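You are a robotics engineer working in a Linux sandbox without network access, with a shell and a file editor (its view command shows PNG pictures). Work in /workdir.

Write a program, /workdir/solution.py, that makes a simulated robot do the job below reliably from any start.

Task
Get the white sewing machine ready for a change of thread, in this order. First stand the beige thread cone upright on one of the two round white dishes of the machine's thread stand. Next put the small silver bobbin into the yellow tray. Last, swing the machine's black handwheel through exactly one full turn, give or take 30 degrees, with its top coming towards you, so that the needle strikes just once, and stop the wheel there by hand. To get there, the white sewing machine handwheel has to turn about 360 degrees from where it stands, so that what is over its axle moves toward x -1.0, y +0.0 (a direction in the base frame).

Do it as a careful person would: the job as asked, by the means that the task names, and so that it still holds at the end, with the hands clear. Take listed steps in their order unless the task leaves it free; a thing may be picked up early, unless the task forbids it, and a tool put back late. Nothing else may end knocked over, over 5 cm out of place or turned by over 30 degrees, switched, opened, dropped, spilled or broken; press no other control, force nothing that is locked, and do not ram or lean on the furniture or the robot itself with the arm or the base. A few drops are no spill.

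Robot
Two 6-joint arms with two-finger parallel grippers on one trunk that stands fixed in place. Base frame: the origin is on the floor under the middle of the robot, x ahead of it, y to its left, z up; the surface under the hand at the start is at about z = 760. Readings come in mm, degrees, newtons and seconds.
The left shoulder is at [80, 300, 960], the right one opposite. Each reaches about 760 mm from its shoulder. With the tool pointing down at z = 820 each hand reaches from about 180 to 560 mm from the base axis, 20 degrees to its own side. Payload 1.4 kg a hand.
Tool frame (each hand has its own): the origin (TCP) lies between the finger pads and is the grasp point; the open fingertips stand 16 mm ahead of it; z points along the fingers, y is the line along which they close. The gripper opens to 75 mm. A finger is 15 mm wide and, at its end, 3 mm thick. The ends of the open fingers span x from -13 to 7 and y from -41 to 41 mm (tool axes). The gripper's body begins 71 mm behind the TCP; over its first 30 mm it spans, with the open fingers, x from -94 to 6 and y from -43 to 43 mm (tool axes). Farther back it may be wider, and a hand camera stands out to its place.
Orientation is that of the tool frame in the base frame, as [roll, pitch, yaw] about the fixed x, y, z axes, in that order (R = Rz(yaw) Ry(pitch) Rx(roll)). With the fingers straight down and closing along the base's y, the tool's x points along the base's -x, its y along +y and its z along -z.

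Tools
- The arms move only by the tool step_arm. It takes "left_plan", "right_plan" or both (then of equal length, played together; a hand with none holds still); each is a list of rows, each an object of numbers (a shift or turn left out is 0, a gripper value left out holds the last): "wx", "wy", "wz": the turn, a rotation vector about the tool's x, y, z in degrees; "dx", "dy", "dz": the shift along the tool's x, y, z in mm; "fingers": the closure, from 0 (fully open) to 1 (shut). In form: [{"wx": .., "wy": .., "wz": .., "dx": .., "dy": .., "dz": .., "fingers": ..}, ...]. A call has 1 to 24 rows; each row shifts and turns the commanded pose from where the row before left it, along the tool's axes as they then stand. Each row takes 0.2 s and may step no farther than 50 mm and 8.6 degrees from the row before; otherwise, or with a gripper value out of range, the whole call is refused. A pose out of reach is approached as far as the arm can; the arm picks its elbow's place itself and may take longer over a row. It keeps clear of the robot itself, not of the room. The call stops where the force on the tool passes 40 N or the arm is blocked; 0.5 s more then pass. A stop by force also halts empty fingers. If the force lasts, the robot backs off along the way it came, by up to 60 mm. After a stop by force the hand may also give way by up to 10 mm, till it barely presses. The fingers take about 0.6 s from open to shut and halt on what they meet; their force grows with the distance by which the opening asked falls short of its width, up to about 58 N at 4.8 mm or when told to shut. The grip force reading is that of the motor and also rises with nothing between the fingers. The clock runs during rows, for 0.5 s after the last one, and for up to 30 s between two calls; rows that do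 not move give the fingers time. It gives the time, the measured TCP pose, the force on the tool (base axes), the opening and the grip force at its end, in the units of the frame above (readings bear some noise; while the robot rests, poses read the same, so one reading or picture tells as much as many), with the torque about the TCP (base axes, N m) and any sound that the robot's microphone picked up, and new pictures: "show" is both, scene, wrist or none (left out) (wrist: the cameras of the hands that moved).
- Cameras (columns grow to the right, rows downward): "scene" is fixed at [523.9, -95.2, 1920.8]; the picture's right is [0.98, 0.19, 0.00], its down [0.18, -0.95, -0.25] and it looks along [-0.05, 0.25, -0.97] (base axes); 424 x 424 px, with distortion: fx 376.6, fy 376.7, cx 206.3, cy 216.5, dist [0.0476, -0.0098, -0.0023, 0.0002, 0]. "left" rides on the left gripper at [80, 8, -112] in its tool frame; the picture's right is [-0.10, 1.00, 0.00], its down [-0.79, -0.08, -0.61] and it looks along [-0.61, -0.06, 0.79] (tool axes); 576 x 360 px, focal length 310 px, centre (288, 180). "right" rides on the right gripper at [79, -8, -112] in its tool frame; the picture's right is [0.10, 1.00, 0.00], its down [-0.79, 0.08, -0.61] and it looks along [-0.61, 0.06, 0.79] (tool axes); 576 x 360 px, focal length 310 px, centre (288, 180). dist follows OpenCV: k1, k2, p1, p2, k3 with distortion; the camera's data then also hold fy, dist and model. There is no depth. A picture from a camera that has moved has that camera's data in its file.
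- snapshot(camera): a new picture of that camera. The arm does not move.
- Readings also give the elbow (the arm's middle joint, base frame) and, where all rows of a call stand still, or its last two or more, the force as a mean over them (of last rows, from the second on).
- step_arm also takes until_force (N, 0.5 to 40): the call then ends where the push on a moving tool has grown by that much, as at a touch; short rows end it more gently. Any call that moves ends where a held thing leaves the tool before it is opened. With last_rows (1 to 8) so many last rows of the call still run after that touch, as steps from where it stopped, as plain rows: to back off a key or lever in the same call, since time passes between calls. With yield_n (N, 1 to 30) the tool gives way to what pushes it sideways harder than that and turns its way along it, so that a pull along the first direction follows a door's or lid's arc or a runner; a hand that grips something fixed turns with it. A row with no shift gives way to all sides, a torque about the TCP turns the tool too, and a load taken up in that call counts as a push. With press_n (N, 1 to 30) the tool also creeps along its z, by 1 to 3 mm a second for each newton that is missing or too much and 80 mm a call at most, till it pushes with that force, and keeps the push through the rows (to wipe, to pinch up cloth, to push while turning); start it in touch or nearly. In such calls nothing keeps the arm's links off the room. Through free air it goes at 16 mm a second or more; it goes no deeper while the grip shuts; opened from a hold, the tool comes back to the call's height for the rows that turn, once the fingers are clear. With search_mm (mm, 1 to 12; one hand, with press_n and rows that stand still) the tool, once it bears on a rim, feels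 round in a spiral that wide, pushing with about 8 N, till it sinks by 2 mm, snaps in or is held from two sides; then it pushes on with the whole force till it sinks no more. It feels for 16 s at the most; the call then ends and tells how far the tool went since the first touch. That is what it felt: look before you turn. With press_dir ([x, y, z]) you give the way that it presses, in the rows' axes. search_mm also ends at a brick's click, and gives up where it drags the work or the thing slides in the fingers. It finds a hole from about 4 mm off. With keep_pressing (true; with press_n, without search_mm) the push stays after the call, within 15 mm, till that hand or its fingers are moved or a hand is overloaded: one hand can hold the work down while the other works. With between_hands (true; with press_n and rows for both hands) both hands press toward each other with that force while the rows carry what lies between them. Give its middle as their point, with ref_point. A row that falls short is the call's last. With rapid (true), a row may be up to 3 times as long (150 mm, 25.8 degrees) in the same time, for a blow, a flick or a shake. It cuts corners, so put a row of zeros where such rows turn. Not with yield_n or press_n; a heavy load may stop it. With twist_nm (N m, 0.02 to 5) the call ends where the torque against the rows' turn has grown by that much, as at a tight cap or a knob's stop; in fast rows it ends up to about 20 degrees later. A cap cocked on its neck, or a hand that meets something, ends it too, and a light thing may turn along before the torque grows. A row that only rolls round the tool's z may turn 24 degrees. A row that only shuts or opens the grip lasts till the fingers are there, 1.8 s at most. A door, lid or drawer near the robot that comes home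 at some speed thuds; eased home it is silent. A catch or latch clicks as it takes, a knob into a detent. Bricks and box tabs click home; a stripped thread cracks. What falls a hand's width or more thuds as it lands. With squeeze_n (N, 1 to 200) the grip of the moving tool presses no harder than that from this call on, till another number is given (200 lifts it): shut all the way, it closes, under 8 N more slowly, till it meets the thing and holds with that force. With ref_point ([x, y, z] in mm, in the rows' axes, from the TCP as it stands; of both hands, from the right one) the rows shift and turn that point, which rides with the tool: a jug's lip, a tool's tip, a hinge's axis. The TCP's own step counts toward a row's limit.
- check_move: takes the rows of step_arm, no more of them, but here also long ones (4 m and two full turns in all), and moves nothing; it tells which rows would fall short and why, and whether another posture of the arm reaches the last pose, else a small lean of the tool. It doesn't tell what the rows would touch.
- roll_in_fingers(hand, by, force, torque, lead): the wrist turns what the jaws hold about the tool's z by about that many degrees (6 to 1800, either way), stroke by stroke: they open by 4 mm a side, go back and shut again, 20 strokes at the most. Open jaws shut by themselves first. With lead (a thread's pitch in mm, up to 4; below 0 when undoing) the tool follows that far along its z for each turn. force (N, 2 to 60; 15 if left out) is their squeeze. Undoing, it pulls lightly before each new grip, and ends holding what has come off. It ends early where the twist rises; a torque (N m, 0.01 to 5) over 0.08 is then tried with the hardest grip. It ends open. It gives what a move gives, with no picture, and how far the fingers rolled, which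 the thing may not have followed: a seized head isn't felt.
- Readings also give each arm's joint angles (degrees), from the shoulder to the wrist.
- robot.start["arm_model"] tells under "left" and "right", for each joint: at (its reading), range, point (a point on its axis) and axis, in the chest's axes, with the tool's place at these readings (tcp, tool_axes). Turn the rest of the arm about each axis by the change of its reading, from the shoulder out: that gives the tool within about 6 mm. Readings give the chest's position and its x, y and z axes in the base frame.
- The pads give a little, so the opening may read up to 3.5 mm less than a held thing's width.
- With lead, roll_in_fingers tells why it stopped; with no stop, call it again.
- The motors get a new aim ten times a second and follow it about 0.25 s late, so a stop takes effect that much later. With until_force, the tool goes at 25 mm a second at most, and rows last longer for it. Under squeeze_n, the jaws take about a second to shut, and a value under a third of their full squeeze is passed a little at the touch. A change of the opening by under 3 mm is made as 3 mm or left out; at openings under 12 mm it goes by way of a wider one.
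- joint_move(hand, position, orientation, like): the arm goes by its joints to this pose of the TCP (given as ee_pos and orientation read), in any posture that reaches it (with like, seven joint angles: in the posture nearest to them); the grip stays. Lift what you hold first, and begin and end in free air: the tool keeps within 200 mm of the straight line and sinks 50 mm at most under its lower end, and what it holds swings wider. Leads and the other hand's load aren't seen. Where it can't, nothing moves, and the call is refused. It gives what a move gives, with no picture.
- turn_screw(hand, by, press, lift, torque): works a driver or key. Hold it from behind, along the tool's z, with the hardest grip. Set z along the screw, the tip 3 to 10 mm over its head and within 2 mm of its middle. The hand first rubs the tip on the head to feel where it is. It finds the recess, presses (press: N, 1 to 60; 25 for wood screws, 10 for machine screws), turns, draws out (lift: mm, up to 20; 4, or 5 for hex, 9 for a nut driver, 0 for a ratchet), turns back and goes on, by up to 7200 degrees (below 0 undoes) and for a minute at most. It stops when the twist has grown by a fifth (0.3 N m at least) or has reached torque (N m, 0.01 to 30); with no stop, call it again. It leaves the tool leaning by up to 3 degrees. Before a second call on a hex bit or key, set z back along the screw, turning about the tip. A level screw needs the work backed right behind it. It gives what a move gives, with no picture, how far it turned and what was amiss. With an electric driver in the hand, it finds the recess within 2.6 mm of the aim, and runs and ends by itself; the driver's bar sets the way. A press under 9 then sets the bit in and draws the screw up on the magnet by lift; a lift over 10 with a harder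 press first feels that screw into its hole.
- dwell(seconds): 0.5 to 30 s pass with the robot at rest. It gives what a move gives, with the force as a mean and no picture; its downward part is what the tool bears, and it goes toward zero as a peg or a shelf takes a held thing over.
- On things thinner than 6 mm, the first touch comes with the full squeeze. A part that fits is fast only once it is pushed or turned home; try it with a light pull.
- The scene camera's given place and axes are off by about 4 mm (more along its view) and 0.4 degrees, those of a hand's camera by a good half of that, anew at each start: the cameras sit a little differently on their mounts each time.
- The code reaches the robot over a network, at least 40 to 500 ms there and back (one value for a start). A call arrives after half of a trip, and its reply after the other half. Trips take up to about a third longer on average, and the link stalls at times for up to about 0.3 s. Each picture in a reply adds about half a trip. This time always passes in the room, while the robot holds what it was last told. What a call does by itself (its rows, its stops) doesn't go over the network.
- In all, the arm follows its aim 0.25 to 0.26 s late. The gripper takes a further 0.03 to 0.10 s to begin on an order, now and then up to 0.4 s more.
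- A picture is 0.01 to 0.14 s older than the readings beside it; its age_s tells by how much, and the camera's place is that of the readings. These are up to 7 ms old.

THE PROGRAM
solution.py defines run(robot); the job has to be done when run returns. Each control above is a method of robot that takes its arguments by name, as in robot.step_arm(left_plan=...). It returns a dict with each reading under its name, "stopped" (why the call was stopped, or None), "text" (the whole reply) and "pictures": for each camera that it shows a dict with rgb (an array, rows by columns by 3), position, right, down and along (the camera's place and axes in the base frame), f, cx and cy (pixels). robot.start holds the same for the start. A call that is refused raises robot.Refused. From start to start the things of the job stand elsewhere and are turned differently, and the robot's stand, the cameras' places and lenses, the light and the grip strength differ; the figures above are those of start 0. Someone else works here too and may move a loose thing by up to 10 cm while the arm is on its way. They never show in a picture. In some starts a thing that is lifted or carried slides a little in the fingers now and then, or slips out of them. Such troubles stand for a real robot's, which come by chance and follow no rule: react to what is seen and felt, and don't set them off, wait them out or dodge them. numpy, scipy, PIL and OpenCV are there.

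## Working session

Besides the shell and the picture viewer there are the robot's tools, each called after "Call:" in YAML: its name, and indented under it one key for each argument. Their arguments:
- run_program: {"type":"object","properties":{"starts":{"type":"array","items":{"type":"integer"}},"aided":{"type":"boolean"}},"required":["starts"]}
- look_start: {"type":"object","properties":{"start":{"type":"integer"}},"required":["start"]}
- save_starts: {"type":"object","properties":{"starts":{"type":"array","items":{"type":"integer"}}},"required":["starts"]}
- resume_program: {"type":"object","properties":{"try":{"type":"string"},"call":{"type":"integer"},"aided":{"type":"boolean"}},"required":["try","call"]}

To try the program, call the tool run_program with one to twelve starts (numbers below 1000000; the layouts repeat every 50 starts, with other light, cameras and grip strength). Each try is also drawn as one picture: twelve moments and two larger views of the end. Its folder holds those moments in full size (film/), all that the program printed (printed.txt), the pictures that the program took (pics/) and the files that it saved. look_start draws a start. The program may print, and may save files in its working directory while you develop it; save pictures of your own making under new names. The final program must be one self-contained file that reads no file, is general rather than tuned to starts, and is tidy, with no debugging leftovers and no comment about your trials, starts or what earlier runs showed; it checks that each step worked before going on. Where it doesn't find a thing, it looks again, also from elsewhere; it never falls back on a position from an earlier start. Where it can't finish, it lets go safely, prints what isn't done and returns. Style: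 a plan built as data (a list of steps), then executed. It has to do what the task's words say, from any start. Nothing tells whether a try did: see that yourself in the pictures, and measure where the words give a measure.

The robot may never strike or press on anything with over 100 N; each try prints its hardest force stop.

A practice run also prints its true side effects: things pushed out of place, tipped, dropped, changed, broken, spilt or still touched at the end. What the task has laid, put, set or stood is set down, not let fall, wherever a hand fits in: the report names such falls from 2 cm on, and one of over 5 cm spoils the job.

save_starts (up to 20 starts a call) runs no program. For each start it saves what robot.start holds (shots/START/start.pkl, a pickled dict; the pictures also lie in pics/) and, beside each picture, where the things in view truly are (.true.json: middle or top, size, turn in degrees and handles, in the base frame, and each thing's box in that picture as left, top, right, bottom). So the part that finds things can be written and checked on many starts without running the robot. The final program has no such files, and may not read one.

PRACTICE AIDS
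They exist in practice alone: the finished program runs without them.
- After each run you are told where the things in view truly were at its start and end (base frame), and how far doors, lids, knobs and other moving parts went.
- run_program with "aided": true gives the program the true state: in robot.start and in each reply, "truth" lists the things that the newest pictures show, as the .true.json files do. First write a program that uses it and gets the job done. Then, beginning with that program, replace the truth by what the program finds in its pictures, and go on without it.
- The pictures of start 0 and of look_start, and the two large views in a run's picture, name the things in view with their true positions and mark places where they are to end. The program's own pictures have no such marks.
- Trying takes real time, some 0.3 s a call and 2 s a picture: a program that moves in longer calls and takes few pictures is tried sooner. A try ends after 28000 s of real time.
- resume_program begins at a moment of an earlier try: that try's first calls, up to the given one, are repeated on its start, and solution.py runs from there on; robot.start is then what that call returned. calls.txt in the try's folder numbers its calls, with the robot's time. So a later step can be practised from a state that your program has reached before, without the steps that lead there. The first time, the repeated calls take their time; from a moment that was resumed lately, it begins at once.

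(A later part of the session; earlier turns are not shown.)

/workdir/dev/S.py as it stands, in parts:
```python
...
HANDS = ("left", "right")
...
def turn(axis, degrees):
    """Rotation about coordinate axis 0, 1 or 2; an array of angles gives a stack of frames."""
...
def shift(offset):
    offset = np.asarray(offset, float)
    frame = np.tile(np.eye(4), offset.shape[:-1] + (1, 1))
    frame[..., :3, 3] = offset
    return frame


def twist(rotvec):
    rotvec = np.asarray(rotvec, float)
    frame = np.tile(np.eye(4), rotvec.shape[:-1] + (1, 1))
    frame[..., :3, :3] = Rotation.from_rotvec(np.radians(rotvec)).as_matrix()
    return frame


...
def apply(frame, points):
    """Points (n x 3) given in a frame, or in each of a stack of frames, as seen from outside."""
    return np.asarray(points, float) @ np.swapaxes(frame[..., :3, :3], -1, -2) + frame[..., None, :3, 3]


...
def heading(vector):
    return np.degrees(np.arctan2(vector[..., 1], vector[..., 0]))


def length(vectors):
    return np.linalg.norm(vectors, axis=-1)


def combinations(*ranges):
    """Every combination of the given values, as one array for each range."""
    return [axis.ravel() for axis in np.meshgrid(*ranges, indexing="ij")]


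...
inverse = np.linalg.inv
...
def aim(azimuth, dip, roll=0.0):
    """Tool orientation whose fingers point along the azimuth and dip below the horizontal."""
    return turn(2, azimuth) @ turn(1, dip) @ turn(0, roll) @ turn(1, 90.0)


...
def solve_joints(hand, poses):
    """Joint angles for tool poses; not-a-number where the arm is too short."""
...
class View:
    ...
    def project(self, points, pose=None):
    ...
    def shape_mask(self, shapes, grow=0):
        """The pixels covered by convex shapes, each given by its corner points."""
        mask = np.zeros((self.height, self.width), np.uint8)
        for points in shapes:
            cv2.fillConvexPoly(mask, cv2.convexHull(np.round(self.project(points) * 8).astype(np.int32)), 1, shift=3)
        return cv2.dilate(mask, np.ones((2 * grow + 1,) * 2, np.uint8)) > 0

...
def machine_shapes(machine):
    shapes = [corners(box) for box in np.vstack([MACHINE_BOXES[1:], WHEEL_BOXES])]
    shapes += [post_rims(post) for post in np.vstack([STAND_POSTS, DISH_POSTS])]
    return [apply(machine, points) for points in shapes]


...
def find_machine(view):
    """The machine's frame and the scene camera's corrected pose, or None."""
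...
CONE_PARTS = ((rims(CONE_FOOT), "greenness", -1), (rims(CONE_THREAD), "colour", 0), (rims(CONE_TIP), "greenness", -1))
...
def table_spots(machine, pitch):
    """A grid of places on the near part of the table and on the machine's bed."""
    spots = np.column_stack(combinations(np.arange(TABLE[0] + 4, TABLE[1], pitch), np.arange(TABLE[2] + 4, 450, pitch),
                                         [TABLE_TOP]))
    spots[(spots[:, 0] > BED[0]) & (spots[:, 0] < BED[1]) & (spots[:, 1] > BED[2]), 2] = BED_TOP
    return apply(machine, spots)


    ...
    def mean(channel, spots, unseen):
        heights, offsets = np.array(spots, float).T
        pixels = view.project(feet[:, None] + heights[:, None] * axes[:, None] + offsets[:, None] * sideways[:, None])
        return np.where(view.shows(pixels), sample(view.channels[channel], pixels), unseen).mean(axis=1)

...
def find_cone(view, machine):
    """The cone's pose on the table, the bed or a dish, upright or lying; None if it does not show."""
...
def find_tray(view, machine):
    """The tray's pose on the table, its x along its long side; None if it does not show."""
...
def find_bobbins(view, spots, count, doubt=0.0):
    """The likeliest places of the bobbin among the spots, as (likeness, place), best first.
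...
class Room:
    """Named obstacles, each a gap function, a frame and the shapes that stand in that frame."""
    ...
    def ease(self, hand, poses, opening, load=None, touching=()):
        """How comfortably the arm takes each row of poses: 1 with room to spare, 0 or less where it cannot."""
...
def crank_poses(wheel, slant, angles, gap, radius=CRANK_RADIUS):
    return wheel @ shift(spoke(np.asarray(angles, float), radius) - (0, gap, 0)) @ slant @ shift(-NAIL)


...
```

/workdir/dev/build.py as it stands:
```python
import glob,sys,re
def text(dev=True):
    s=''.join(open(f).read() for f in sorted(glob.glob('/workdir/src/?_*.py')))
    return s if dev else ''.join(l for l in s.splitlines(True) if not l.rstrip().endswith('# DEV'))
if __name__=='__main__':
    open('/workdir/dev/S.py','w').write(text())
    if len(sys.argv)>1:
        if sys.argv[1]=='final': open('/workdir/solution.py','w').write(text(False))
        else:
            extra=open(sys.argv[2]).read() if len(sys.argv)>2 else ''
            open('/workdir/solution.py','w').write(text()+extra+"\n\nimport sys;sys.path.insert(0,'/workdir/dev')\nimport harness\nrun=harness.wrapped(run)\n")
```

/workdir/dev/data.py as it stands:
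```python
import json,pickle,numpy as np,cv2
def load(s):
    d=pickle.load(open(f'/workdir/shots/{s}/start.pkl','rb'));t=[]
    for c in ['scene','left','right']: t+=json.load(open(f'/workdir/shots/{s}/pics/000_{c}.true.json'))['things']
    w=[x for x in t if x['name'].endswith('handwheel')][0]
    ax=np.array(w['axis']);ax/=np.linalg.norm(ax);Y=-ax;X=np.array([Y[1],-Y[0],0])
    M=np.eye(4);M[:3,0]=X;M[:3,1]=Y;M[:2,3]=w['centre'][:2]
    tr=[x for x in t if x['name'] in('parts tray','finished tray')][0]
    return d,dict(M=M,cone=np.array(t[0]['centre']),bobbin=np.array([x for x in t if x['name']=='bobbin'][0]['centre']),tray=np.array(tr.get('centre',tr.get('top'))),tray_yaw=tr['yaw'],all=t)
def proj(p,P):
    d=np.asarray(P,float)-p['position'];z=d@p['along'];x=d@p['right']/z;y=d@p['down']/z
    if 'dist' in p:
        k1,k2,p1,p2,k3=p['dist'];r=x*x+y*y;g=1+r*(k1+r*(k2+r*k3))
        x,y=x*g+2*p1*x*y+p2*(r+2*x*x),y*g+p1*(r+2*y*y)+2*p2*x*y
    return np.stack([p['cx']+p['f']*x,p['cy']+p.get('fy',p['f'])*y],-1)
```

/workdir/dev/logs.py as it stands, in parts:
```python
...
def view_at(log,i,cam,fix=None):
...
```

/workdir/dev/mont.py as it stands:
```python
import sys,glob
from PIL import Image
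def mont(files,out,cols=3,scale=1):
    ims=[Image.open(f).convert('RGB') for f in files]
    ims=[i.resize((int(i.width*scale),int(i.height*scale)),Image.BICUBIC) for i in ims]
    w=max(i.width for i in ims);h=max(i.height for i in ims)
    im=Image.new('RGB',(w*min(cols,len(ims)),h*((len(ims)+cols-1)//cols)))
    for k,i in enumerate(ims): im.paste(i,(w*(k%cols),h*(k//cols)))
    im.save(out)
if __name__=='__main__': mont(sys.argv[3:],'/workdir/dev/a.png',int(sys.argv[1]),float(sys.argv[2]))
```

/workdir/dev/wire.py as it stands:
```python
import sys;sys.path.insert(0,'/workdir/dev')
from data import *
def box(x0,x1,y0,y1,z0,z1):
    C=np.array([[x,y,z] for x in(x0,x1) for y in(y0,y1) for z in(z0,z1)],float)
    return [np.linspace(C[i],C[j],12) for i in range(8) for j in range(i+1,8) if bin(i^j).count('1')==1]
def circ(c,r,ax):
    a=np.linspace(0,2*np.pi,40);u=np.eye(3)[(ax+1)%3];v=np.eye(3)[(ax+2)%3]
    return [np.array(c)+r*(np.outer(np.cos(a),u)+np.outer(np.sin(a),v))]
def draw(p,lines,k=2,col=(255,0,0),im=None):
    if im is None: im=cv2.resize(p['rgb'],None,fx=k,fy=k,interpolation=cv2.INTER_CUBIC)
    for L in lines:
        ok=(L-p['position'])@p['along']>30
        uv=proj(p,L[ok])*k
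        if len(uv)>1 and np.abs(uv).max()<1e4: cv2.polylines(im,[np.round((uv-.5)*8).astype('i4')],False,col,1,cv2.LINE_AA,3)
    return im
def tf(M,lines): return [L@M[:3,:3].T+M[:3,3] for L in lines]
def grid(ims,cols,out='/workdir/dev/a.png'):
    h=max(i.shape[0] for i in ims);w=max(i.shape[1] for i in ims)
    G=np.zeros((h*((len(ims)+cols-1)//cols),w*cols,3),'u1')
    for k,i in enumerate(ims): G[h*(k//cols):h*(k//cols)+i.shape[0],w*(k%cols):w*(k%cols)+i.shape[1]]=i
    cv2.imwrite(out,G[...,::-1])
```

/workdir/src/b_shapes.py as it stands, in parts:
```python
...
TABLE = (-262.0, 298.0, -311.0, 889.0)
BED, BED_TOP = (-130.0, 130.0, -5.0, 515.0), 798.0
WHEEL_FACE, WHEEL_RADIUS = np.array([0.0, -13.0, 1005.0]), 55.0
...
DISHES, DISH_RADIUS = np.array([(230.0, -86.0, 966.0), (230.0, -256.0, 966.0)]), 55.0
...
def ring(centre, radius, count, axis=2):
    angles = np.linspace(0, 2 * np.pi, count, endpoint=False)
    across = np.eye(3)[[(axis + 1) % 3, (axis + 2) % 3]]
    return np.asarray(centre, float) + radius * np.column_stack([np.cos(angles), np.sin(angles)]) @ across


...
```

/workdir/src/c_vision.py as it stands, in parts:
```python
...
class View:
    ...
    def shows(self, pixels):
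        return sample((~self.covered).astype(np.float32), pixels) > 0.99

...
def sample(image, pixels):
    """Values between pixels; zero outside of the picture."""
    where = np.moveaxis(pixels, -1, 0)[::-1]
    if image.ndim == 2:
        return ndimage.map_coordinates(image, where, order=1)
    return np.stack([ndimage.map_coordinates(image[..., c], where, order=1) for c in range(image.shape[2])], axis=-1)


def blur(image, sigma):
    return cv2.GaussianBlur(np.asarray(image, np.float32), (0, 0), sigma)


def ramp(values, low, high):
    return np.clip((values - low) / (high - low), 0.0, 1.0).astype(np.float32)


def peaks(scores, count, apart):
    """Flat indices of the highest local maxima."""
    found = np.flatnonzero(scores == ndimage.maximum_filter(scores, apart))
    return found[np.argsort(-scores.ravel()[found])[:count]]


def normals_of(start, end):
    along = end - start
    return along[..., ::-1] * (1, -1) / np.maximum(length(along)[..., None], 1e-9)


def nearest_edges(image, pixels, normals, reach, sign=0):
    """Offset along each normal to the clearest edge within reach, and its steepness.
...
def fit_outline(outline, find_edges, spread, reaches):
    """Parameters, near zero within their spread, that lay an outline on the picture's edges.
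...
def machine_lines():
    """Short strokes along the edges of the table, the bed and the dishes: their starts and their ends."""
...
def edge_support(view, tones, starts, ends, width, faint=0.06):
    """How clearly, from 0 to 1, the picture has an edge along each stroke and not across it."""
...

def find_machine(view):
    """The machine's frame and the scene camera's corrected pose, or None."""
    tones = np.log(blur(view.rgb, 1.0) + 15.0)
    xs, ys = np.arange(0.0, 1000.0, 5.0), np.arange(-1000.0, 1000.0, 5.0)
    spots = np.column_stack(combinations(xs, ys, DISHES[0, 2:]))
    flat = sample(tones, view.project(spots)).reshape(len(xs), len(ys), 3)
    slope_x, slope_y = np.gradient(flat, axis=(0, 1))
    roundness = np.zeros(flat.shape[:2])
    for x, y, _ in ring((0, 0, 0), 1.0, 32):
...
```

```bash
cd /workdir/dev; cat t_things.py; python - <<'E'
from data import *
np.set_printoptions(precision=0,suppress=True)
for s in (0,50,8,58,20,70,120,170,220,22,72,122,172,39,89,139,189,49,99,149,199,249):
    d,t=load(s);p=d['pictures']['scene'];print(s,np.array(p['position']),'%.0f'%p['f'],p['rgb'].shape,t['cone'],t['bobbin'],t['tray'],t['M'][:2,3])
E
```

```text
import sys,time;sys.path[:0]=['/workdir/dev']
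from wire import *
from S import *
np.set_printoptions(precision=1,suppress=True,linewidth=170)
C=pickle.load(open('/workdir/dev/cache.pkl','rb'));E=[]
for s in range(50):
    d,t=load(s);v=View(d['pictures']['scene']);M,v.pose,v.covered=C[s];T=t['M']@inverse(M)
    t0=time.time();c=find_cone(v,M);t1=time.time();tr=find_tray(v,M);t2=time.time()
    v.covered=v.covered|v.shape_mask(machine_shapes(M))
    spots=apply(M,np.column_stack(combinations(np.arange(TABLE[0]+8,TABLE[1]-8,3.),np.arange(TABLE[2]+8,400,3.),[780.])))
    b=find_bobbins(v,spots)
    R=t['M'][:3,:3]
    f=lambda p,q:((apply(T,[p])[0]-q)@R)[:2]
    ec=f(c[:3,3],t['cone']) if c is not None else [np.nan]*2;et=f(tr[:3,3],t['tray']) if tr is not None else [np.nan]*2;eb=f(b[0][1],t['bobbin'])
    ey=wrap(2*(heading(tr[:,0])-t['tray_yaw']))/2 if tr is not None else np.nan
    E.append([*ec,*et,ey,*eb,b[0][0],b[1][0]])
    if not np.abs(E[-1][:7]).max()<4 or b[0][0]<b[1][0]+.15 or c[2,2]<.9: print(s,np.array(E[-1][:7]),[round(x[0],2) for x in b],c is not None and round(c[2,2],1),np.array([t1-t0,t2-t1,time.time()-t2]))
np.set_printoptions(precision=2);print(np.nanpercentile(E,[5,50,95],axis=0))
0 [ 524.  -95. 1921.] 377 (424, 424, 3) [620.  99. 853.] [325. 120. 785.] [356. 254. 783.] [535. 351.]
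50 [ 505. -244. 1886.] 389 (424, 424, 3) [620.  99. 853.] [325. 120. 785.] [356. 254. 783.] [535. 351.]
8 [ 387.  205. 1875.] 367 (424, 424, 3) [636. -85. 853.] [ 542. -103.  785.] [630. 168. 783.] [697. -60.]
58 [ 284. -291. 1858.] 382 (424, 424, 3) [636. -85. 853.] [ 542. -103.  785.] [630. 168. 783.] [697. -60.]
20 [1029. -438. 1482.] 473 (424, 424, 3) [599. -98. 853.] [264.   8. 785.] [283. 175. 783.] [485. 101.]
70 [ 258.  174. 1932.] 418 (424, 424, 3) [599. -98. 853.] [264.   8. 785.] [283. 175. 783.] [485. 101.]
120 [ 525. -203. 1909.] 431 (424, 424, 3) [599. -98. 853.] [264.   8. 785.] [283. 175. 783.] [485. 101.]
170 [ 286.  246. 1922.] 428 (424, 424, 3) [599. -98. 853.] [264.   8. 785.] [283. 175. 783.] [485. 101.]
220 [ 519.   50. 1942.] 450 (424, 424, 3) [599. -98. 853.] [264.   8. 785.] [283. 175. 783.] [485. 101.]
22 [1141. -410. 1504.] 578 (424, 424, 3) [562. 156. 853.] [377. 136. 785.] [330. 457. 783.] [535. 351.]
72 [1351.  934. 2272.] 578 (424, 424, 3) [562. 156. 853.] [377. 136. 785.] [330. 457. 789.] [535. 351.]
122 [1446. -506. 1671.] 578 (424, 424, 3) [562. 156. 853.] [377. 136. 785.] [330. 457. 783.] [535. 351.]
172 [1002. -101. 1825.] 533 (424, 424, 3) [562. 156. 853.] [377. 136. 785.] [330. 457. 789.] [535. 351.]
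39 [ 672. -716. 1476.] 477 (424, 424, 3) [ 513. -148.  853.] [242. -76. 785.] [276. 174. 783.] [485. 101.]
89 [ 627.  471. 2208.] 523 (424, 424, 3) [ 513. -148.  853.] [242. -76. 785.] [276. 174. 783.] [485. 101.]
139 [ 554.  121. 1941.] 408 (424, 424, 3) [ 513. -148.  853.] [242. -76. 785.] [276. 174. 783.] [485. 101.]
189 [ 262.  -69. 1948.] 404 (424, 424, 3) [ 513. -148.  853.] [242. -76. 785.] [276. 174. 783.] [485. 101.]
49 [ 667.  -28. 2021.] 522 (424, 424, 3) [ 507. -545.  853.] [ 413. -394.  785.] [ 553. -350.  783.] [ 551. -535.]
99 [ 174.  -40. 2032.] 365 (424, 424, 3) [ 507. -545.  853.] [ 413. -394.  785.] [ 553. -350.  783.] [ 551. -535.]
149 [-101. -419. 2327.] 423 (424, 424, 3) [ 507. -545.  853.] [ 413. -394.  785.] [ 553. -350.  783.] [ 551. -535.]
199 [ 466.  -56. 2062.] 511 (424, 424, 3) [ 507. -545.  853.] [ 413. -394.  785.] [ 553. -350.  783.] [ 551. -535.]
249 [ 448. -188. 2080.] 504 (424, 424, 3) [ 507. -545.  853.] [ 413. -394.  785.] [ 553. -350.  783.] [ 551. -535.]
```

Call:
save_starts:
  starts: [51,52,53,54,55,56,57,59,60,61,62,63,64,65,66,67,68,69,71,73]

```text
shots/51: start.pkl, pics/000_scene.true.json, pics/000_right.true.json, pics/000_left.true.json
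shots/52: start.pkl, pics/000_scene.true.json, pics/000_right.true.json, pics/000_left.true.json
shots/53: start.pkl, pics/000_scene.true.json, pics/000_right.true.json, pics/000_left.true.json
shots/54: start.pkl, pics/000_scene.true.json, pics/000_right.true.json, pics/000_left.true.json
shots/55: start.pkl, pics/000_scene.true.json, pics/000_right.true.json, pics/000_left.true.json
shots/56: start.pkl, pics/000_scene.true.json, pics/000_right.true.json, pics/000_left.true.json
shots/57: start.pkl, pics/000_scene.true.json, pics/000_right.true.json, pics/000_left.true.json
shots/59: start.pkl, pics/000_scene.true.json, pics/000_right.true.json, pics/000_left.true.json
shots/60: start.pkl, pics/000_scene.true.json, pics/000_right.true.json, pics/000_left.true.json
shots/61: start.pkl, pics/000_scene.true.json, pics/000_right.true.json, pics/000_left.true.json
shots/62: start.pkl, pics/000_scene.true.json, pics/000_right.true.json, pics/000_left.true.json
shots/63: start.pkl, pics/000_scene.true.json, pics/000_right.true.json, pics/000_left.true.json
shots/64: start.pkl, pics/000_scene.true.json, pics/000_right.true.json, pics/000_left.true.json
shots/65: start.pkl, pics/000_scene.true.json, pics/000_right.true.json, pics/000_left.true.json
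shots/66: start.pkl, pics/000_scene.true.json, pics/000_right.true.json, pics/000_left.true.json
shots/67: start.pkl, pics/000_scene.true.json, pics/000_right.true.json, pics/000_left.true.json
shots/68: start.pkl, pics/000_scene.true.json, pics/000_right.true.json, pics/000_left.true.json
shots/69: start.pkl, pics/000_scene.true.json, pics/000_right.true.json, pics/000_left.true.json
shots/71: start.pkl, pics/000_scene.true.json, pics/000_right.true.json, pics/000_left.true.json
shots/73: start.pkl, pics/000_scene.true.json, pics/000_right.true.json, pics/000_left.true.json
```

Call:
save_starts:
  starts: [74,75,76,77,78,79,80,82,83,84,85,86,87,90,91,92,93,94,96,97]

```text
shots/74: start.pkl, pics/000_scene.true.json, pics/000_right.true.json, pics/000_left.true.json
shots/75: start.pkl, pics/000_scene.true.json, pics/000_right.true.json, pics/000_left.true.json
shots/76: start.pkl, pics/000_scene.true.json, pics/000_right.true.json, pics/000_left.true.json
shots/77: start.pkl, pics/000_scene.true.json, pics/000_right.true.json, pics/000_left.true.json
shots/78: start.pkl, pics/000_scene.true.json, pics/000_right.true.json, pics/000_left.true.json
shots/79: start.pkl, pics/000_scene.true.json, pics/000_right.true.json, pics/000_left.true.json
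shots/80: start.pkl, pics/000_scene.true.json, pics/000_right.true.json, pics/000_left.true.json
shots/82: start.pkl, pics/000_scene.true.json, pics/000_right.true.json, pics/000_left.true.json
shots/83: start.pkl, pics/000_scene.true.json, pics/000_right.true.json, pics/000_left.true.json
shots/84: start.pkl, pics/000_scene.true.json, pics/000_right.true.json, pics/000_left.true.json
shots/85: start.pkl, pics/000_scene.true.json, pics/000_right.true.json, pics/000_left.true.json
shots/86: start.pkl, pics/000_scene.true.json, pics/000_right.true.json, pics/000_left.true.json
shots/87: start.pkl, pics/000_scene.true.json, pics/000_right.true.json, pics/000_left.true.json
shots/90: start.pkl, pics/000_scene.true.json, pics/000_right.true.json, pics/000_left.true.json
shots/91: start.pkl, pics/000_scene.true.json, pics/000_right.true.json, pics/000_left.true.json
shots/92: start.pkl, pics/000_scene.true.json, pics/000_right.true.json, pics/000_left.true.json
shots/93: start.pkl, pics/000_scene.true.json, pics/000_right.true.json, pics/000_left.true.json
shots/94: start.pkl, pics/000_scene.true.json, pics/000_right.true.json, pics/000_left.true.json
shots/96: start.pkl, pics/000_scene.true.json, pics/000_right.true.json, pics/000_left.true.json
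shots/97: start.pkl, pics/000_scene.true.json, pics/000_right.true.json, pics/000_left.true.json
```

Call:
save_starts:
  starts: [98,100,101,102,104,105,106,107,108,109,110,111,112,113,114,115,116,117,118,119]

```text
shots/98: start.pkl, pics/000_scene.true.json, pics/000_right.true.json, pics/000_left.true.json
shots/100: start.pkl, pics/000_scene.true.json, pics/000_right.true.json, pics/000_left.true.json
shots/101: start.pkl, pics/000_scene.true.json, pics/000_right.true.json, pics/000_left.true.json
shots/102: start.pkl, pics/000_scene.true.json, pics/000_right.true.json, pics/000_left.true.json
shots/104: start.pkl, pics/000_scene.true.json, pics/000_right.true.json, pics/000_left.true.json
shots/105: start.pkl, pics/000_scene.true.json, pics/000_right.true.json, pics/000_left.true.json
shots/106: start.pkl, pics/000_scene.true.json, pics/000_right.true.json, pics/000_left.true.json
shots/107: start.pkl, pics/000_scene.true.json, pics/000_right.true.json, pics/000_left.true.json
shots/108: start.pkl, pics/000_scene.true.json, pics/000_right.true.json, pics/000_left.true.json
shots/109: start.pkl, pics/000_scene.true.json, pics/000_right.true.json, pics/000_left.true.json
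shots/110: start.pkl, pics/000_scene.true.json, pics/000_right.true.json, pics/000_left.true.json
shots/111: start.pkl, pics/000_scene.true.json, pics/000_right.true.json, pics/000_left.true.json
shots/112: start.pkl, pics/000_scene.true.json, pics/000_right.true.json, pics/000_left.true.json
shots/113: start.pkl, pics/000_scene.true.json, pics/000_right.true.json, pics/000_left.true.json
shots/114: start.pkl, pics/000_scene.true.json, pics/000_right.true.json, pics/000_left.true.json
shots/115: start.pkl, pics/000_scene.true.json, pics/000_right.true.json, pics/000_left.true.json
shots/116: start.pkl, pics/000_scene.true.json, pics/000_right.true.json, pics/000_left.true.json
shots/117: start.pkl, pics/000_scene.true.json, pics/000_right.true.json, pics/000_left.true.json
shots/118: start.pkl, pics/000_scene.true.json, pics/000_right.true.json, pics/000_left.true.json
shots/119: start.pkl, pics/000_scene.true.json, pics/000_right.true.json, pics/000_left.true.json
```

Call:
save_starts:
  starts: [121,123,124,125,126,127,128,129,130,131,132,133,134,135,136,137,138,140,141,142]

```text
shots/121: start.pkl, pics/000_scene.true.json, pics/000_right.true.json, pics/000_left.true.json
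shots/123: start.pkl, pics/000_scene.true.json, pics/000_right.true.json, pics/000_left.true.json
shots/124: start.pkl, pics/000_scene.true.json, pics/000_right.true.json, pics/000_left.true.json
shots/125: start.pkl, pics/000_scene.true.json, pics/000_right.true.json, pics/000_left.true.json
shots/126: start.pkl, pics/000_scene.true.json, pics/000_right.true.json, pics/000_left.true.json
shots/127: start.pkl, pics/000_scene.true.json, pics/000_right.true.json, pics/000_left.true.json
shots/128: start.pkl, pics/000_scene.true.json, pics/000_right.true.json, pics/000_left.true.json
shots/129: start.pkl, pics/000_scene.true.json, pics/000_right.true.json, pics/000_left.true.json
shots/130: start.pkl, pics/000_scene.true.json, pics/000_right.true.json, pics/000_left.true.json
shots/131: start.pkl, pics/000_scene.true.json, pics/000_right.true.json, pics/000_left.true.json
shots/132: start.pkl, pics/000_scene.true.json, pics/000_right.true.json, pics/000_left.true.json
shots/133: start.pkl, pics/000_scene.true.json, pics/000_right.true.json, pics/000_left.true.json
shots/134: start.pkl, pics/000_scene.true.json, pics/000_right.true.json, pics/000_left.true.json
shots/135: start.pkl, pics/000_scene.true.json, pics/000_right.true.json, pics/000_left.true.json
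shots/136: start.pkl, pics/000_scene.true.json, pics/000_right.true.json, pics/000_left.true.json
shots/137: start.pkl, pics/000_scene.true.json, pics/000_right.true.json, pics/000_left.true.json
shots/138: start.pkl, pics/000_scene.true.json, pics/000_right.true.json, pics/000_left.true.json
shots/140: start.pkl, pics/000_scene.true.json, pics/000_right.true.json, pics/000_left.true.json
shots/141: start.pkl, pics/000_scene.true.json, pics/000_right.true.json, pics/000_left.true.json
shots/142: start.pkl, pics/000_scene.true.json, pics/000_right.true.json, pics/000_left.true.json
```

```bash
cd /workdir/dev; cat > t_scene.py <<'E'
import sys,time,os;sys.path[:0]=['/workdir/dev']
from logs import *
from multiprocessing import Pool
def one(s):
    d,t=load(s);v,_=view_at([('s',{},d)],0,'scene')
    f=find_machine(v)
    if f is None: return s,'NO MACHINE',None
    M,v.pose=f;T=t['M']@inverse(M);em=inverse(t['M'])@M
    c=find_cone(v,M);tr=find_tray(v,M)
    arms=v.covered
    if c is not None: v.covered=v.covered|v.shape_mask([apply(c,p[0]) for p in CONE_PARTS],1)
    v.covered=v.covered|v.shape_mask(machine_shapes(M))
    b=find_bobbins(v,table_spots(M,3.),4)
    e=lambda p,q:length((apply(T,[p])[0]-q)[:2])
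    hid=lambda q:'(arm)' if arms[tuple(np.clip(v.project(apply(inverse(T),[q]))[0][::-1].astype(int),0,423))] else '(hid)' if v.covered[tuple(np.clip(v.project(apply(inverse(T),[q]))[0][::-1].astype(int),0,423))] else ''
    out=''
    if length(em[:2,3])>16 or abs(heading(em[:3,0]))>1.2: out+=' machine %s %.1f'%(em[:2,3],heading(em[:3,0]))
    if c is None or e(c[:3,3],t['cone'])>6 or c[2,2]<.9: out+=' cone %s%s'%(c is not None and '%.0f up%.1f'%(e(c[:3,3],t['cone']),c[2,2]),hid(t['cone']))
    if tr is None or e(tr[:3,3],t['tray'])>6: out+=' tray %s%s'%(tr is not None and '%.0f'%e(tr[:3,3],t['tray']),hid(t['tray']))
    if e(b[0][1],t['bobbin'])>5 or b[0][0]<b[1][0]+.1: out+=' bobbin %s%s'%([('%.2f'%x,int(e(p,t['bobbin']))) for x,p in b],hid(t['bobbin']))
    return s,out,(length(em[:2,3]),b[0][0],b[1][0])
if __name__=='__main__':
    ss=[int(a) for a in sys.argv[1:]] or sorted(int(x) for x in os.listdir('../shots'))
    R=Pool(2).map(one,ss)
    for s,o,_ in R:
        if o: print(s,o)
    print(len(R),np.percentile([r[2] for r in R if r[2]],[5,50,95],axis=0).round(2).tolist())
E
OMP_NUM_THREADS=1 python t_scene.py
```

```text
3  bobbin [('0.53', 7), ('0.37', 291), ('0.35', 191), ('0.28', 90)]
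10  machine [-14.8  -7.4] -0.2
17  machine [-19.8   4.5] -0.1
19  bobbin [('0.35', 2), ('0.31', 462), ('0.29', 87), ('0.27', 183)]
20  cone False(hid) bobbin [('0.64', 435), ('0.46', 6), ('0.43', 157), ('0.42', 455)]
22  tray 13 bobbin [('0.58', 10), ('0.48', 526), ('0.42', 541), ('0.39', 233)]
24  bobbin [('0.43', 2), ('0.36', 339), ('0.32', 114), ('0.30', 215)]
39  tray 9 bobbin [('0.49', 398), ('0.40', 277), ('0.38', 345), ('0.37', 304)]
40  bobbin [('0.40', 11), ('0.32', 19), ('0.31', 237), ('0.30', 298)]
49  machine [-9.7 16.6] -0.2
53  bobbin [('0.46', 4), ('0.38', 86), ('0.34', 192), ('0.34', 147)]
55  bobbin [('0.59', 10), ('0.47', 91), ('0.45', 85), ('0.41', 197)]
56  tray 22 bobbin [('0.54', 194), ('0.47', 69), ('0.46', 172), ('0.43', 98)]
58  machine [-16.7   0.5] -0.2
66 NO MACHINE
72  tray False(hid) bobbin [('0.33', 539), ('0.33', 448), ('0.31', 370), ('0.31', 487)]
74  bobbin [('0.52', 8), ('0.35', 223), ('0.32', 180), ('0.31', 255)]
100  bobbin [('0.46', 6), ('0.40', 276), ('0.33', 94), ('0.31', 338)]
101  machine [-16.4  -3.1] 0.1
105  machine [-16.2   1.1] 0.3
106  bobbin [('0.48', 6), ('0.30', 217), ('0.29', 717), ('0.29', 324)]
111  bobbin [('0.40', 3), ('0.34', 381), ('0.33', 494), ('0.32', 250)]
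116  bobbin [('0.49', 4), ('0.39', 418), ('0.38', 343), ('0.37', 250)]
122  tray 14 bobbin [('0.52', 518), ('0.44', 11), ('0.44', 549), ('0.39', 368)]
124  bobbin [('0.37', 2), ('0.36', 182), ('0.36', 209), ('0.36', 340)]
172  cone 6 up1.0(hid) tray False(arm) bobbin [('0.68', 5), ('0.38', 265), ('0.37', 244), ('0.36', 179)]
150 [[2.25, 0.46, 0.3], [6.49, 0.83, 0.35], [14.23, 0.88, 0.44]]
```

```bash
cd /workdir/dev; python mont.py 4 1 $(for s in 66 72 56 122 20 39 55 172; do echo ../shots/$s/pics/000_scene.png; done)
```

```text
(no output)
```

View /workdir/dev/a.png

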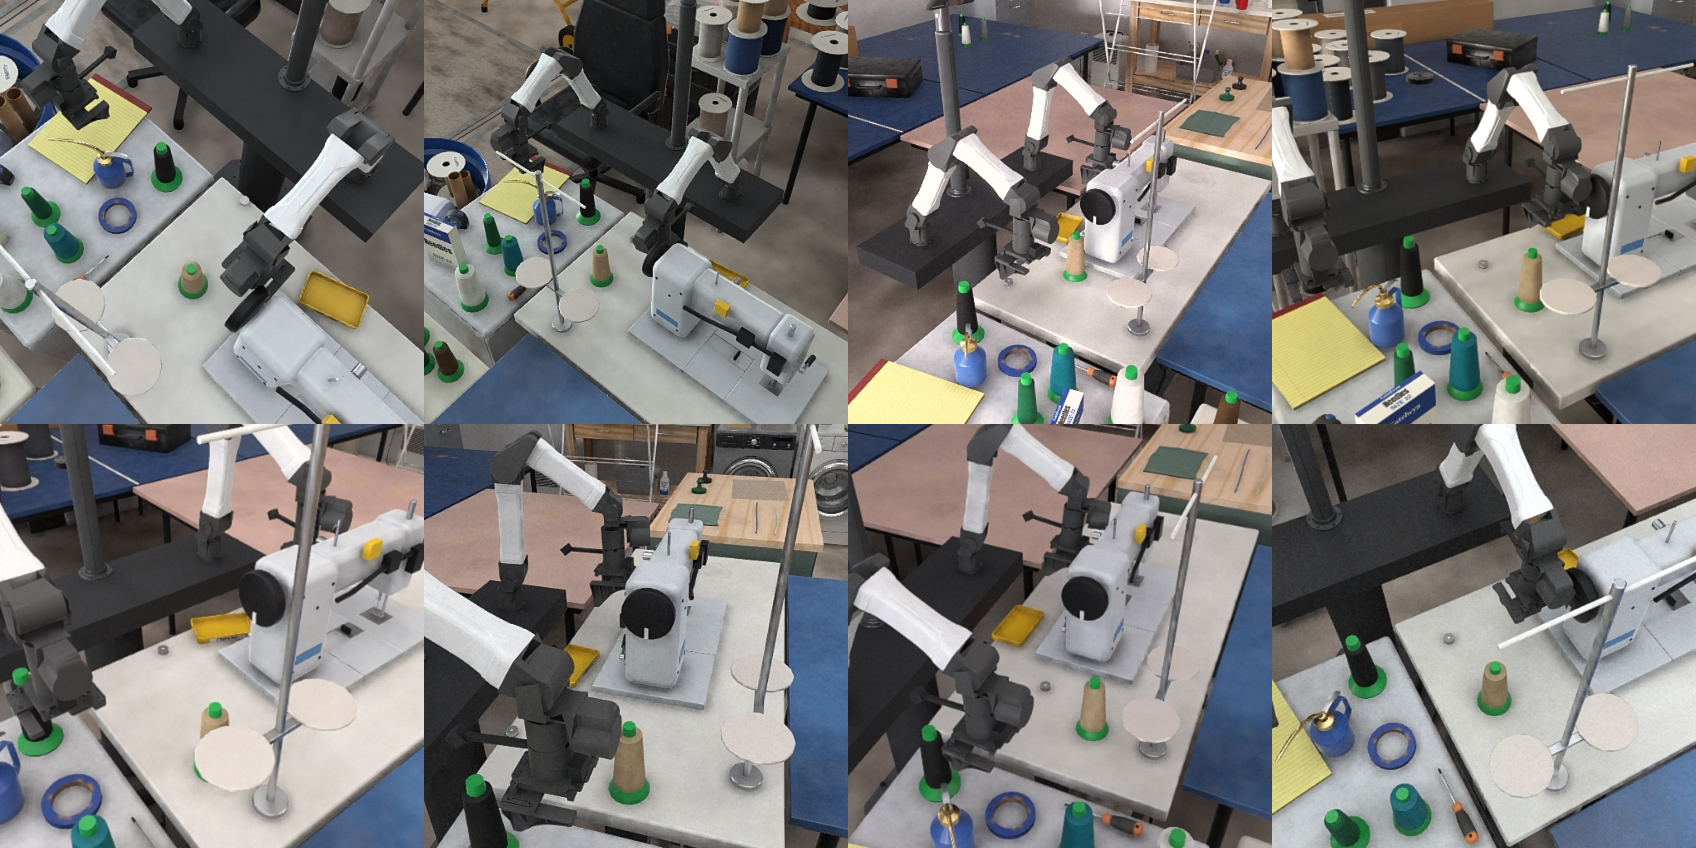

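```bash
cd /workdir/dev; cat > t_m2.py <<'E'
import sys,time,os;sys.path[:0]=['/workdir/dev']
from logs import *
from multiprocessing import Pool
shares=[]
_f=S.fit_outline
def f(*a):
    r=_f(*a);shares.append(r[1]);return r[0],1.0
S.fit_outline=f
def one(s):
    d,t=load(s);v,_=view_at([('s',{},d)],0,'scene');shares.clear()
    M,v.pose=find_machine(v);em=inverse(t['M'])@M
    return s,round(max(shares),2),em[:2,3].round(),round(heading(em[:3,0]),1)
if __name__=='__main__':
    ss=[int(a) for a in sys.argv[1:]] or sorted(int(x) for x in os.listdir('../shots'))
    R=sorted(Pool(2).map(one,ss),key=lambda r:r[1])
    for r in R[:10]: print(r)
E
OMP_NUM_THREADS=1 python t_m2.py
```

```text
(66, np.float64(0.32), array([113., -25.]), np.float64(-7.5))
(172, np.float64(0.81), array([-4.,  4.]), np.float64(0.5))
(55, np.float64(0.82), array([1., 2.]), np.float64(-0.4))
(103, np.float64(0.84), array([-13.,  -3.]), np.float64(0.0))
(73, np.float64(0.85), array([ 4., -0.]), np.float64(0.2))
(101, np.float64(0.85), array([-16.,  -3.]), np.float64(0.1))
(116, np.float64(0.85), array([ -4., -11.]), np.float64(0.2))
(124, np.float64(0.85), array([ -3., -10.]), np.float64(-0.1))
(56, np.float64(0.86), array([-2., -8.]), np.float64(-0.1))
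(81, np.float64(0.86), array([ -4., -10.]), np.float64(-0.1))
```

```bash
cd /workdir; python - <<'E'
p='src/c_vision.py';s=open(p).read()
a=s.index('def find_machine')
s=s[:a]+'''def guess_machine(view):
    """Likely frames of the machine, best first: a round thing at the dishes' height, with the other edges to match."""
    tones = np.log(blur(view.rgb, 1.0) + 15.0)
    xs, ys = np.arange(0.0, 1000.0, 5.0), np.arange(-1000.0, 1000.0, 5.0)
    spots = np.column_stack(combinations(xs, ys, DISHES[0, 2:]))
    flat = sample(tones, view.project(spots)).reshape(len(xs), len(ys), 3)
    slope_x, slope_y = np.gradient(flat, axis=(0, 1))
    roundness = np.zeros(flat.shape[:2])
    for x, y, _ in ring((0, 0, 0), 1.0, 32):
        across, along = length(slope_x * x + slope_y * y), length(slope_x * y - slope_y * x)
        support = np.maximum(across - along, 0) / (across + 0.03)
        roundness += ndimage.shift(support, (-x * DISH_RADIUS / 5, -y * DISH_RADIUS / 5), order=1)
    starts, ends = machine_lines()
    dish, yaws = combinations((0, 1), np.arange(-180.0, 180.0, 1.0))
    guesses = []
    for middle in spots[peaks(roundness, 30, 9)]:
        frames = shift(middle) @ turn(2, yaws) @ shift(-DISHES[dish])
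        scores = edge_support(view, tones, apply(frames, starts), apply(frames, ends), 1.5).mean(axis=1)
        scores *= inverse(frames)[:, 0, 3] < TABLE[0]  # the robot stands on the operator's side
        guesses.append((scores.max(), frames[np.argmax(scores)]))
    return [frame for _, frame in sorted(guesses, key=lambda guess: -guess[0])]


def fit_machine(view, guess):
    """The machine's frame near a guess and the scene camera's corrected pose; None if the edges do not fit."""
    starts, ends = machine_lines()
    hidden = sample(view.shape_mask(machine_shapes(guess), 2).astype(np.float32), view.project(apply(guess, starts)))
    kept = (starts[:, 2] > BED_TOP) | (hidden == 0)
    tones = np.log(blur(view.rgb, 0.6) + 15.0)

    def moved(p):
        return guess @ shift([p[0], p[1], 0]) @ turn(2, p[2]), view.pose @ shift(p[3:6]) @ twist(p[6:9])

    def outline(p, renew=False):
        frame, camera = moved(p)
        pixels = view.project(apply(frame, starts[kept]), camera)
        return pixels, normals_of(pixels, view.project(apply(frame, ends[kept]), camera))

    def find_edges(pixels, normals, reach):
        offsets, steepness = nearest_edges(tones, pixels, normals, reach)
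        return offsets, (view.shows(pixels + 3 * normals) & view.shows(pixels - 3 * normals)) * ramp(steepness, 0, 0.08)

    best, share = fit_outline(outline, find_edges, (40, 40, 4, 3, 3, 6, 0.3, 0.3, 0.3), (6, 5, 4, 3, 2, 2))
    return moved(best) if share > 0.65 else None


def find_machine(view):
    return next(filter(None, (fit_machine(view, guess) for guess in guess_machine(view)[:8])), None)
'''
open(p,'w').write(s)
E
python dev/build.py; cd dev; python - <<'E'
from logs import *
import time
d,t=load(66);v,_=view_at([('s',{},d)],0,'scene')
t0=time.time();G=guess_machine(v);print(time.time()-t0)
for g in G[:6]:
    em=inverse(t['M'])@g;print(em[:2,3],heading(em[:3,0]),fit_machine(v,g) is not None)
E
OMP_NUM_THREADS=1 python t_scene.py | grep -i "machine\|^150"
```

```text
4.010456562042236
[-5.  0.] 0.0 True
[-3.5 -1. ] -1.0 True
[112.9 -28.9] -7.0 False
[-281.9  -45.4] 91.0 False
[  42.7 -632.6] -75.0 False
[-253.5 -611. ] -1.0 False
10  machine [-14.8  -7.4] -0.2
17  machine [-19.8   4.5] -0.1
49  machine [-9.7 16.6] -0.2
58  machine [-16.7   0.5] -0.2
101  machine [-16.4  -3.1] 0.1
105  machine [-16.2   1.1] 0.3
150 [[2.26, 0.46, 0.3], [6.42, 0.83, 0.35], [14.21, 0.88, 0.44]]
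```

```bash
cd /workdir/dev; cat > t_wr.py <<'E'
from logs import *
P={}
for s in range(50):
    d,t=load(s);M=t['M'];P.setdefault((*M[:2,3].round(),round(heading(M[:3,0]))),[M]).append(s)
A=np.array([apply(inverse(load(s)[1]['M']),[load(s)[1][k] for k in('cone','bobbin','tray')])[:,:2] for s in range(50)]);print('min',A.min(0).ravel(),'max',A.max(0).ravel())
for k,(M,*ss) in P.items():
    room=Room(M);wheel=M@shift(WHEEL_FACE);print(k,ss)
    az,dips=combinations(np.arange(35.,126,5),np.arange(0.,41,5));sl=aim(az,dips)
    for h in HANDS:
        poses=np.stack([crank_poses(wheel,sl,a,g,r) for a in range(0,360,45) for g,r in((-12,50.),(60,37.))],1)
        e=room.ease(h,poses,0.,touching=('wheel','machine'))
        sc=np.minimum(e,.8)-.006*abs(az-85)-.01*abs(dips-15);b=np.argmax(sc)
        if e.max()>-1: 
            J=solve_joints(h,poses[b]);print('    ',h,'score %.2f ease %.2f az %d dip %d'%(sc[b],e[b],az[b],dips[b]),J.min(0),J.max(0),'maxease %.2f at %d %d'%(e.max(),az[e.argmax()],dips[e.argmax()]))
E
python t_wr.py; python mont.py 3 1.3 ../shots/{49,199,58}/pics/000_scene.png
```

```text
min [ -55. -275. -247. -244. -227.  -97.] max [ 114.   -38.   -58.7  -50.  -147.   163. ]
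(np.float64(535.0), np.float64(351.0), 0) [0, 16, 22, 24]
     left score 0.56 ease 0.68 az 65 dip 15 [ 12.6  14.8  53.9  18.1 160.6  49.6] [ 25.3  44.6 106.   75.7 165.   91. ] maxease 0.70 at 60 15
(np.float64(485.0), np.float64(101.0), 0) [1, 2, 5, 7, 12, 14, 18, 20, 21, 23, 26, 29, 30, 32, 34, 36, 39, 44, 46, 48]
     left score -0.38 ease -0.03 az 35 dip 10 [ 42.   19.5  54.7   2.6 163.6  36.9] [ 56.5  44.2 103.9  83.6 170.   98.6] maxease -0.03 at 35 10
     right score 0.80 ease 1.00 az 85 dip 15 [ 19.9  19.   67.7 -15.7  28.8 -29.2] [ 32.9  43.1 105.5  10.   40.4 -18.4] maxease 1.00 at 55 0
(np.float64(535.0), np.float64(251.0), 0) [3, 25, 41, 42]
     left score 0.20 ease 0.46 az 50 dip 10 [ 23.9  12.4  72.2  -7.9 161.1  31. ] [ 38.   37.7 115.2  55.3 169.8  78.5] maxease 0.46 at 50 10
     right score 0.55 ease 0.97 az 60 dip 5 [ 37.4  35.4  37.5 -38.2  67.5  -2.1] [49.7 66.7 93.8 -5.9 79.7 -0.9] maxease 1.00 at 55 0
(np.float64(535.0), np.float64(51.0), 0) [4, 9, 10, 11, 17, 19, 28, 33, 35, 37, 43, 47]
     right score 0.80 ease 1.00 az 85 dip 15 [ 12.6  26.1  51.1  -6.2  23.  -39.1] [ 24.1  51.9  92.7  27.2  32.4 -24.9] maxease 1.00 at 55 0
(np.float64(535.0), np.float64(-49.0), 0) [6, 27, 40]
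     right score 0.79 ease 0.79 az 85 dip 15 [  1.3  22.7  49.9   9.1  16.3 -66.8] [ 11.5  48.6  96.7  62.   22.2 -41.1] maxease 1.00 at 55 0
(np.float64(697.0), np.float64(-60.0), -45) [8, 31, 38, 45]
     right score 0.80 ease 1.00 az 85 dip 15 [  6.5  25.9  51.4 -22.3  57.8  -9.7] [19.5 52.6 99.3  6.  70.2 -5.5] maxease 1.00 at 55 0
(np.float64(485.0), np.float64(51.0), 0) [13]
     right score 0.80 ease 1.00 az 85 dip 15 [ 14.   15.9  74.7 -13.8  24.  -36.9] [ 27.   38.3 108.   17.3  35.  -22.5] maxease 1.00 at 60 0
(np.float64(485.0), np.float64(-99.0), 0) [15]
     right score 0.74 ease 0.87 az 75 dip 15 [ -5.5   4.3  89.2  -7.3  17.7 -57.2] [  6.6  25.1 122.6  36.7  26.1 -33.1] maxease 1.00 at 65 10
(np.float64(551.0), np.float64(-535.0), -90) [49]
     right score 0.80 ease 1.00 az 85 dip 15 [-45.7  -1.9 101.9 -32.6  51.  -12.5] [-27.8  23.5 133.8 -10.5  68.   -6.2] maxease 1.00 at 70 15
```

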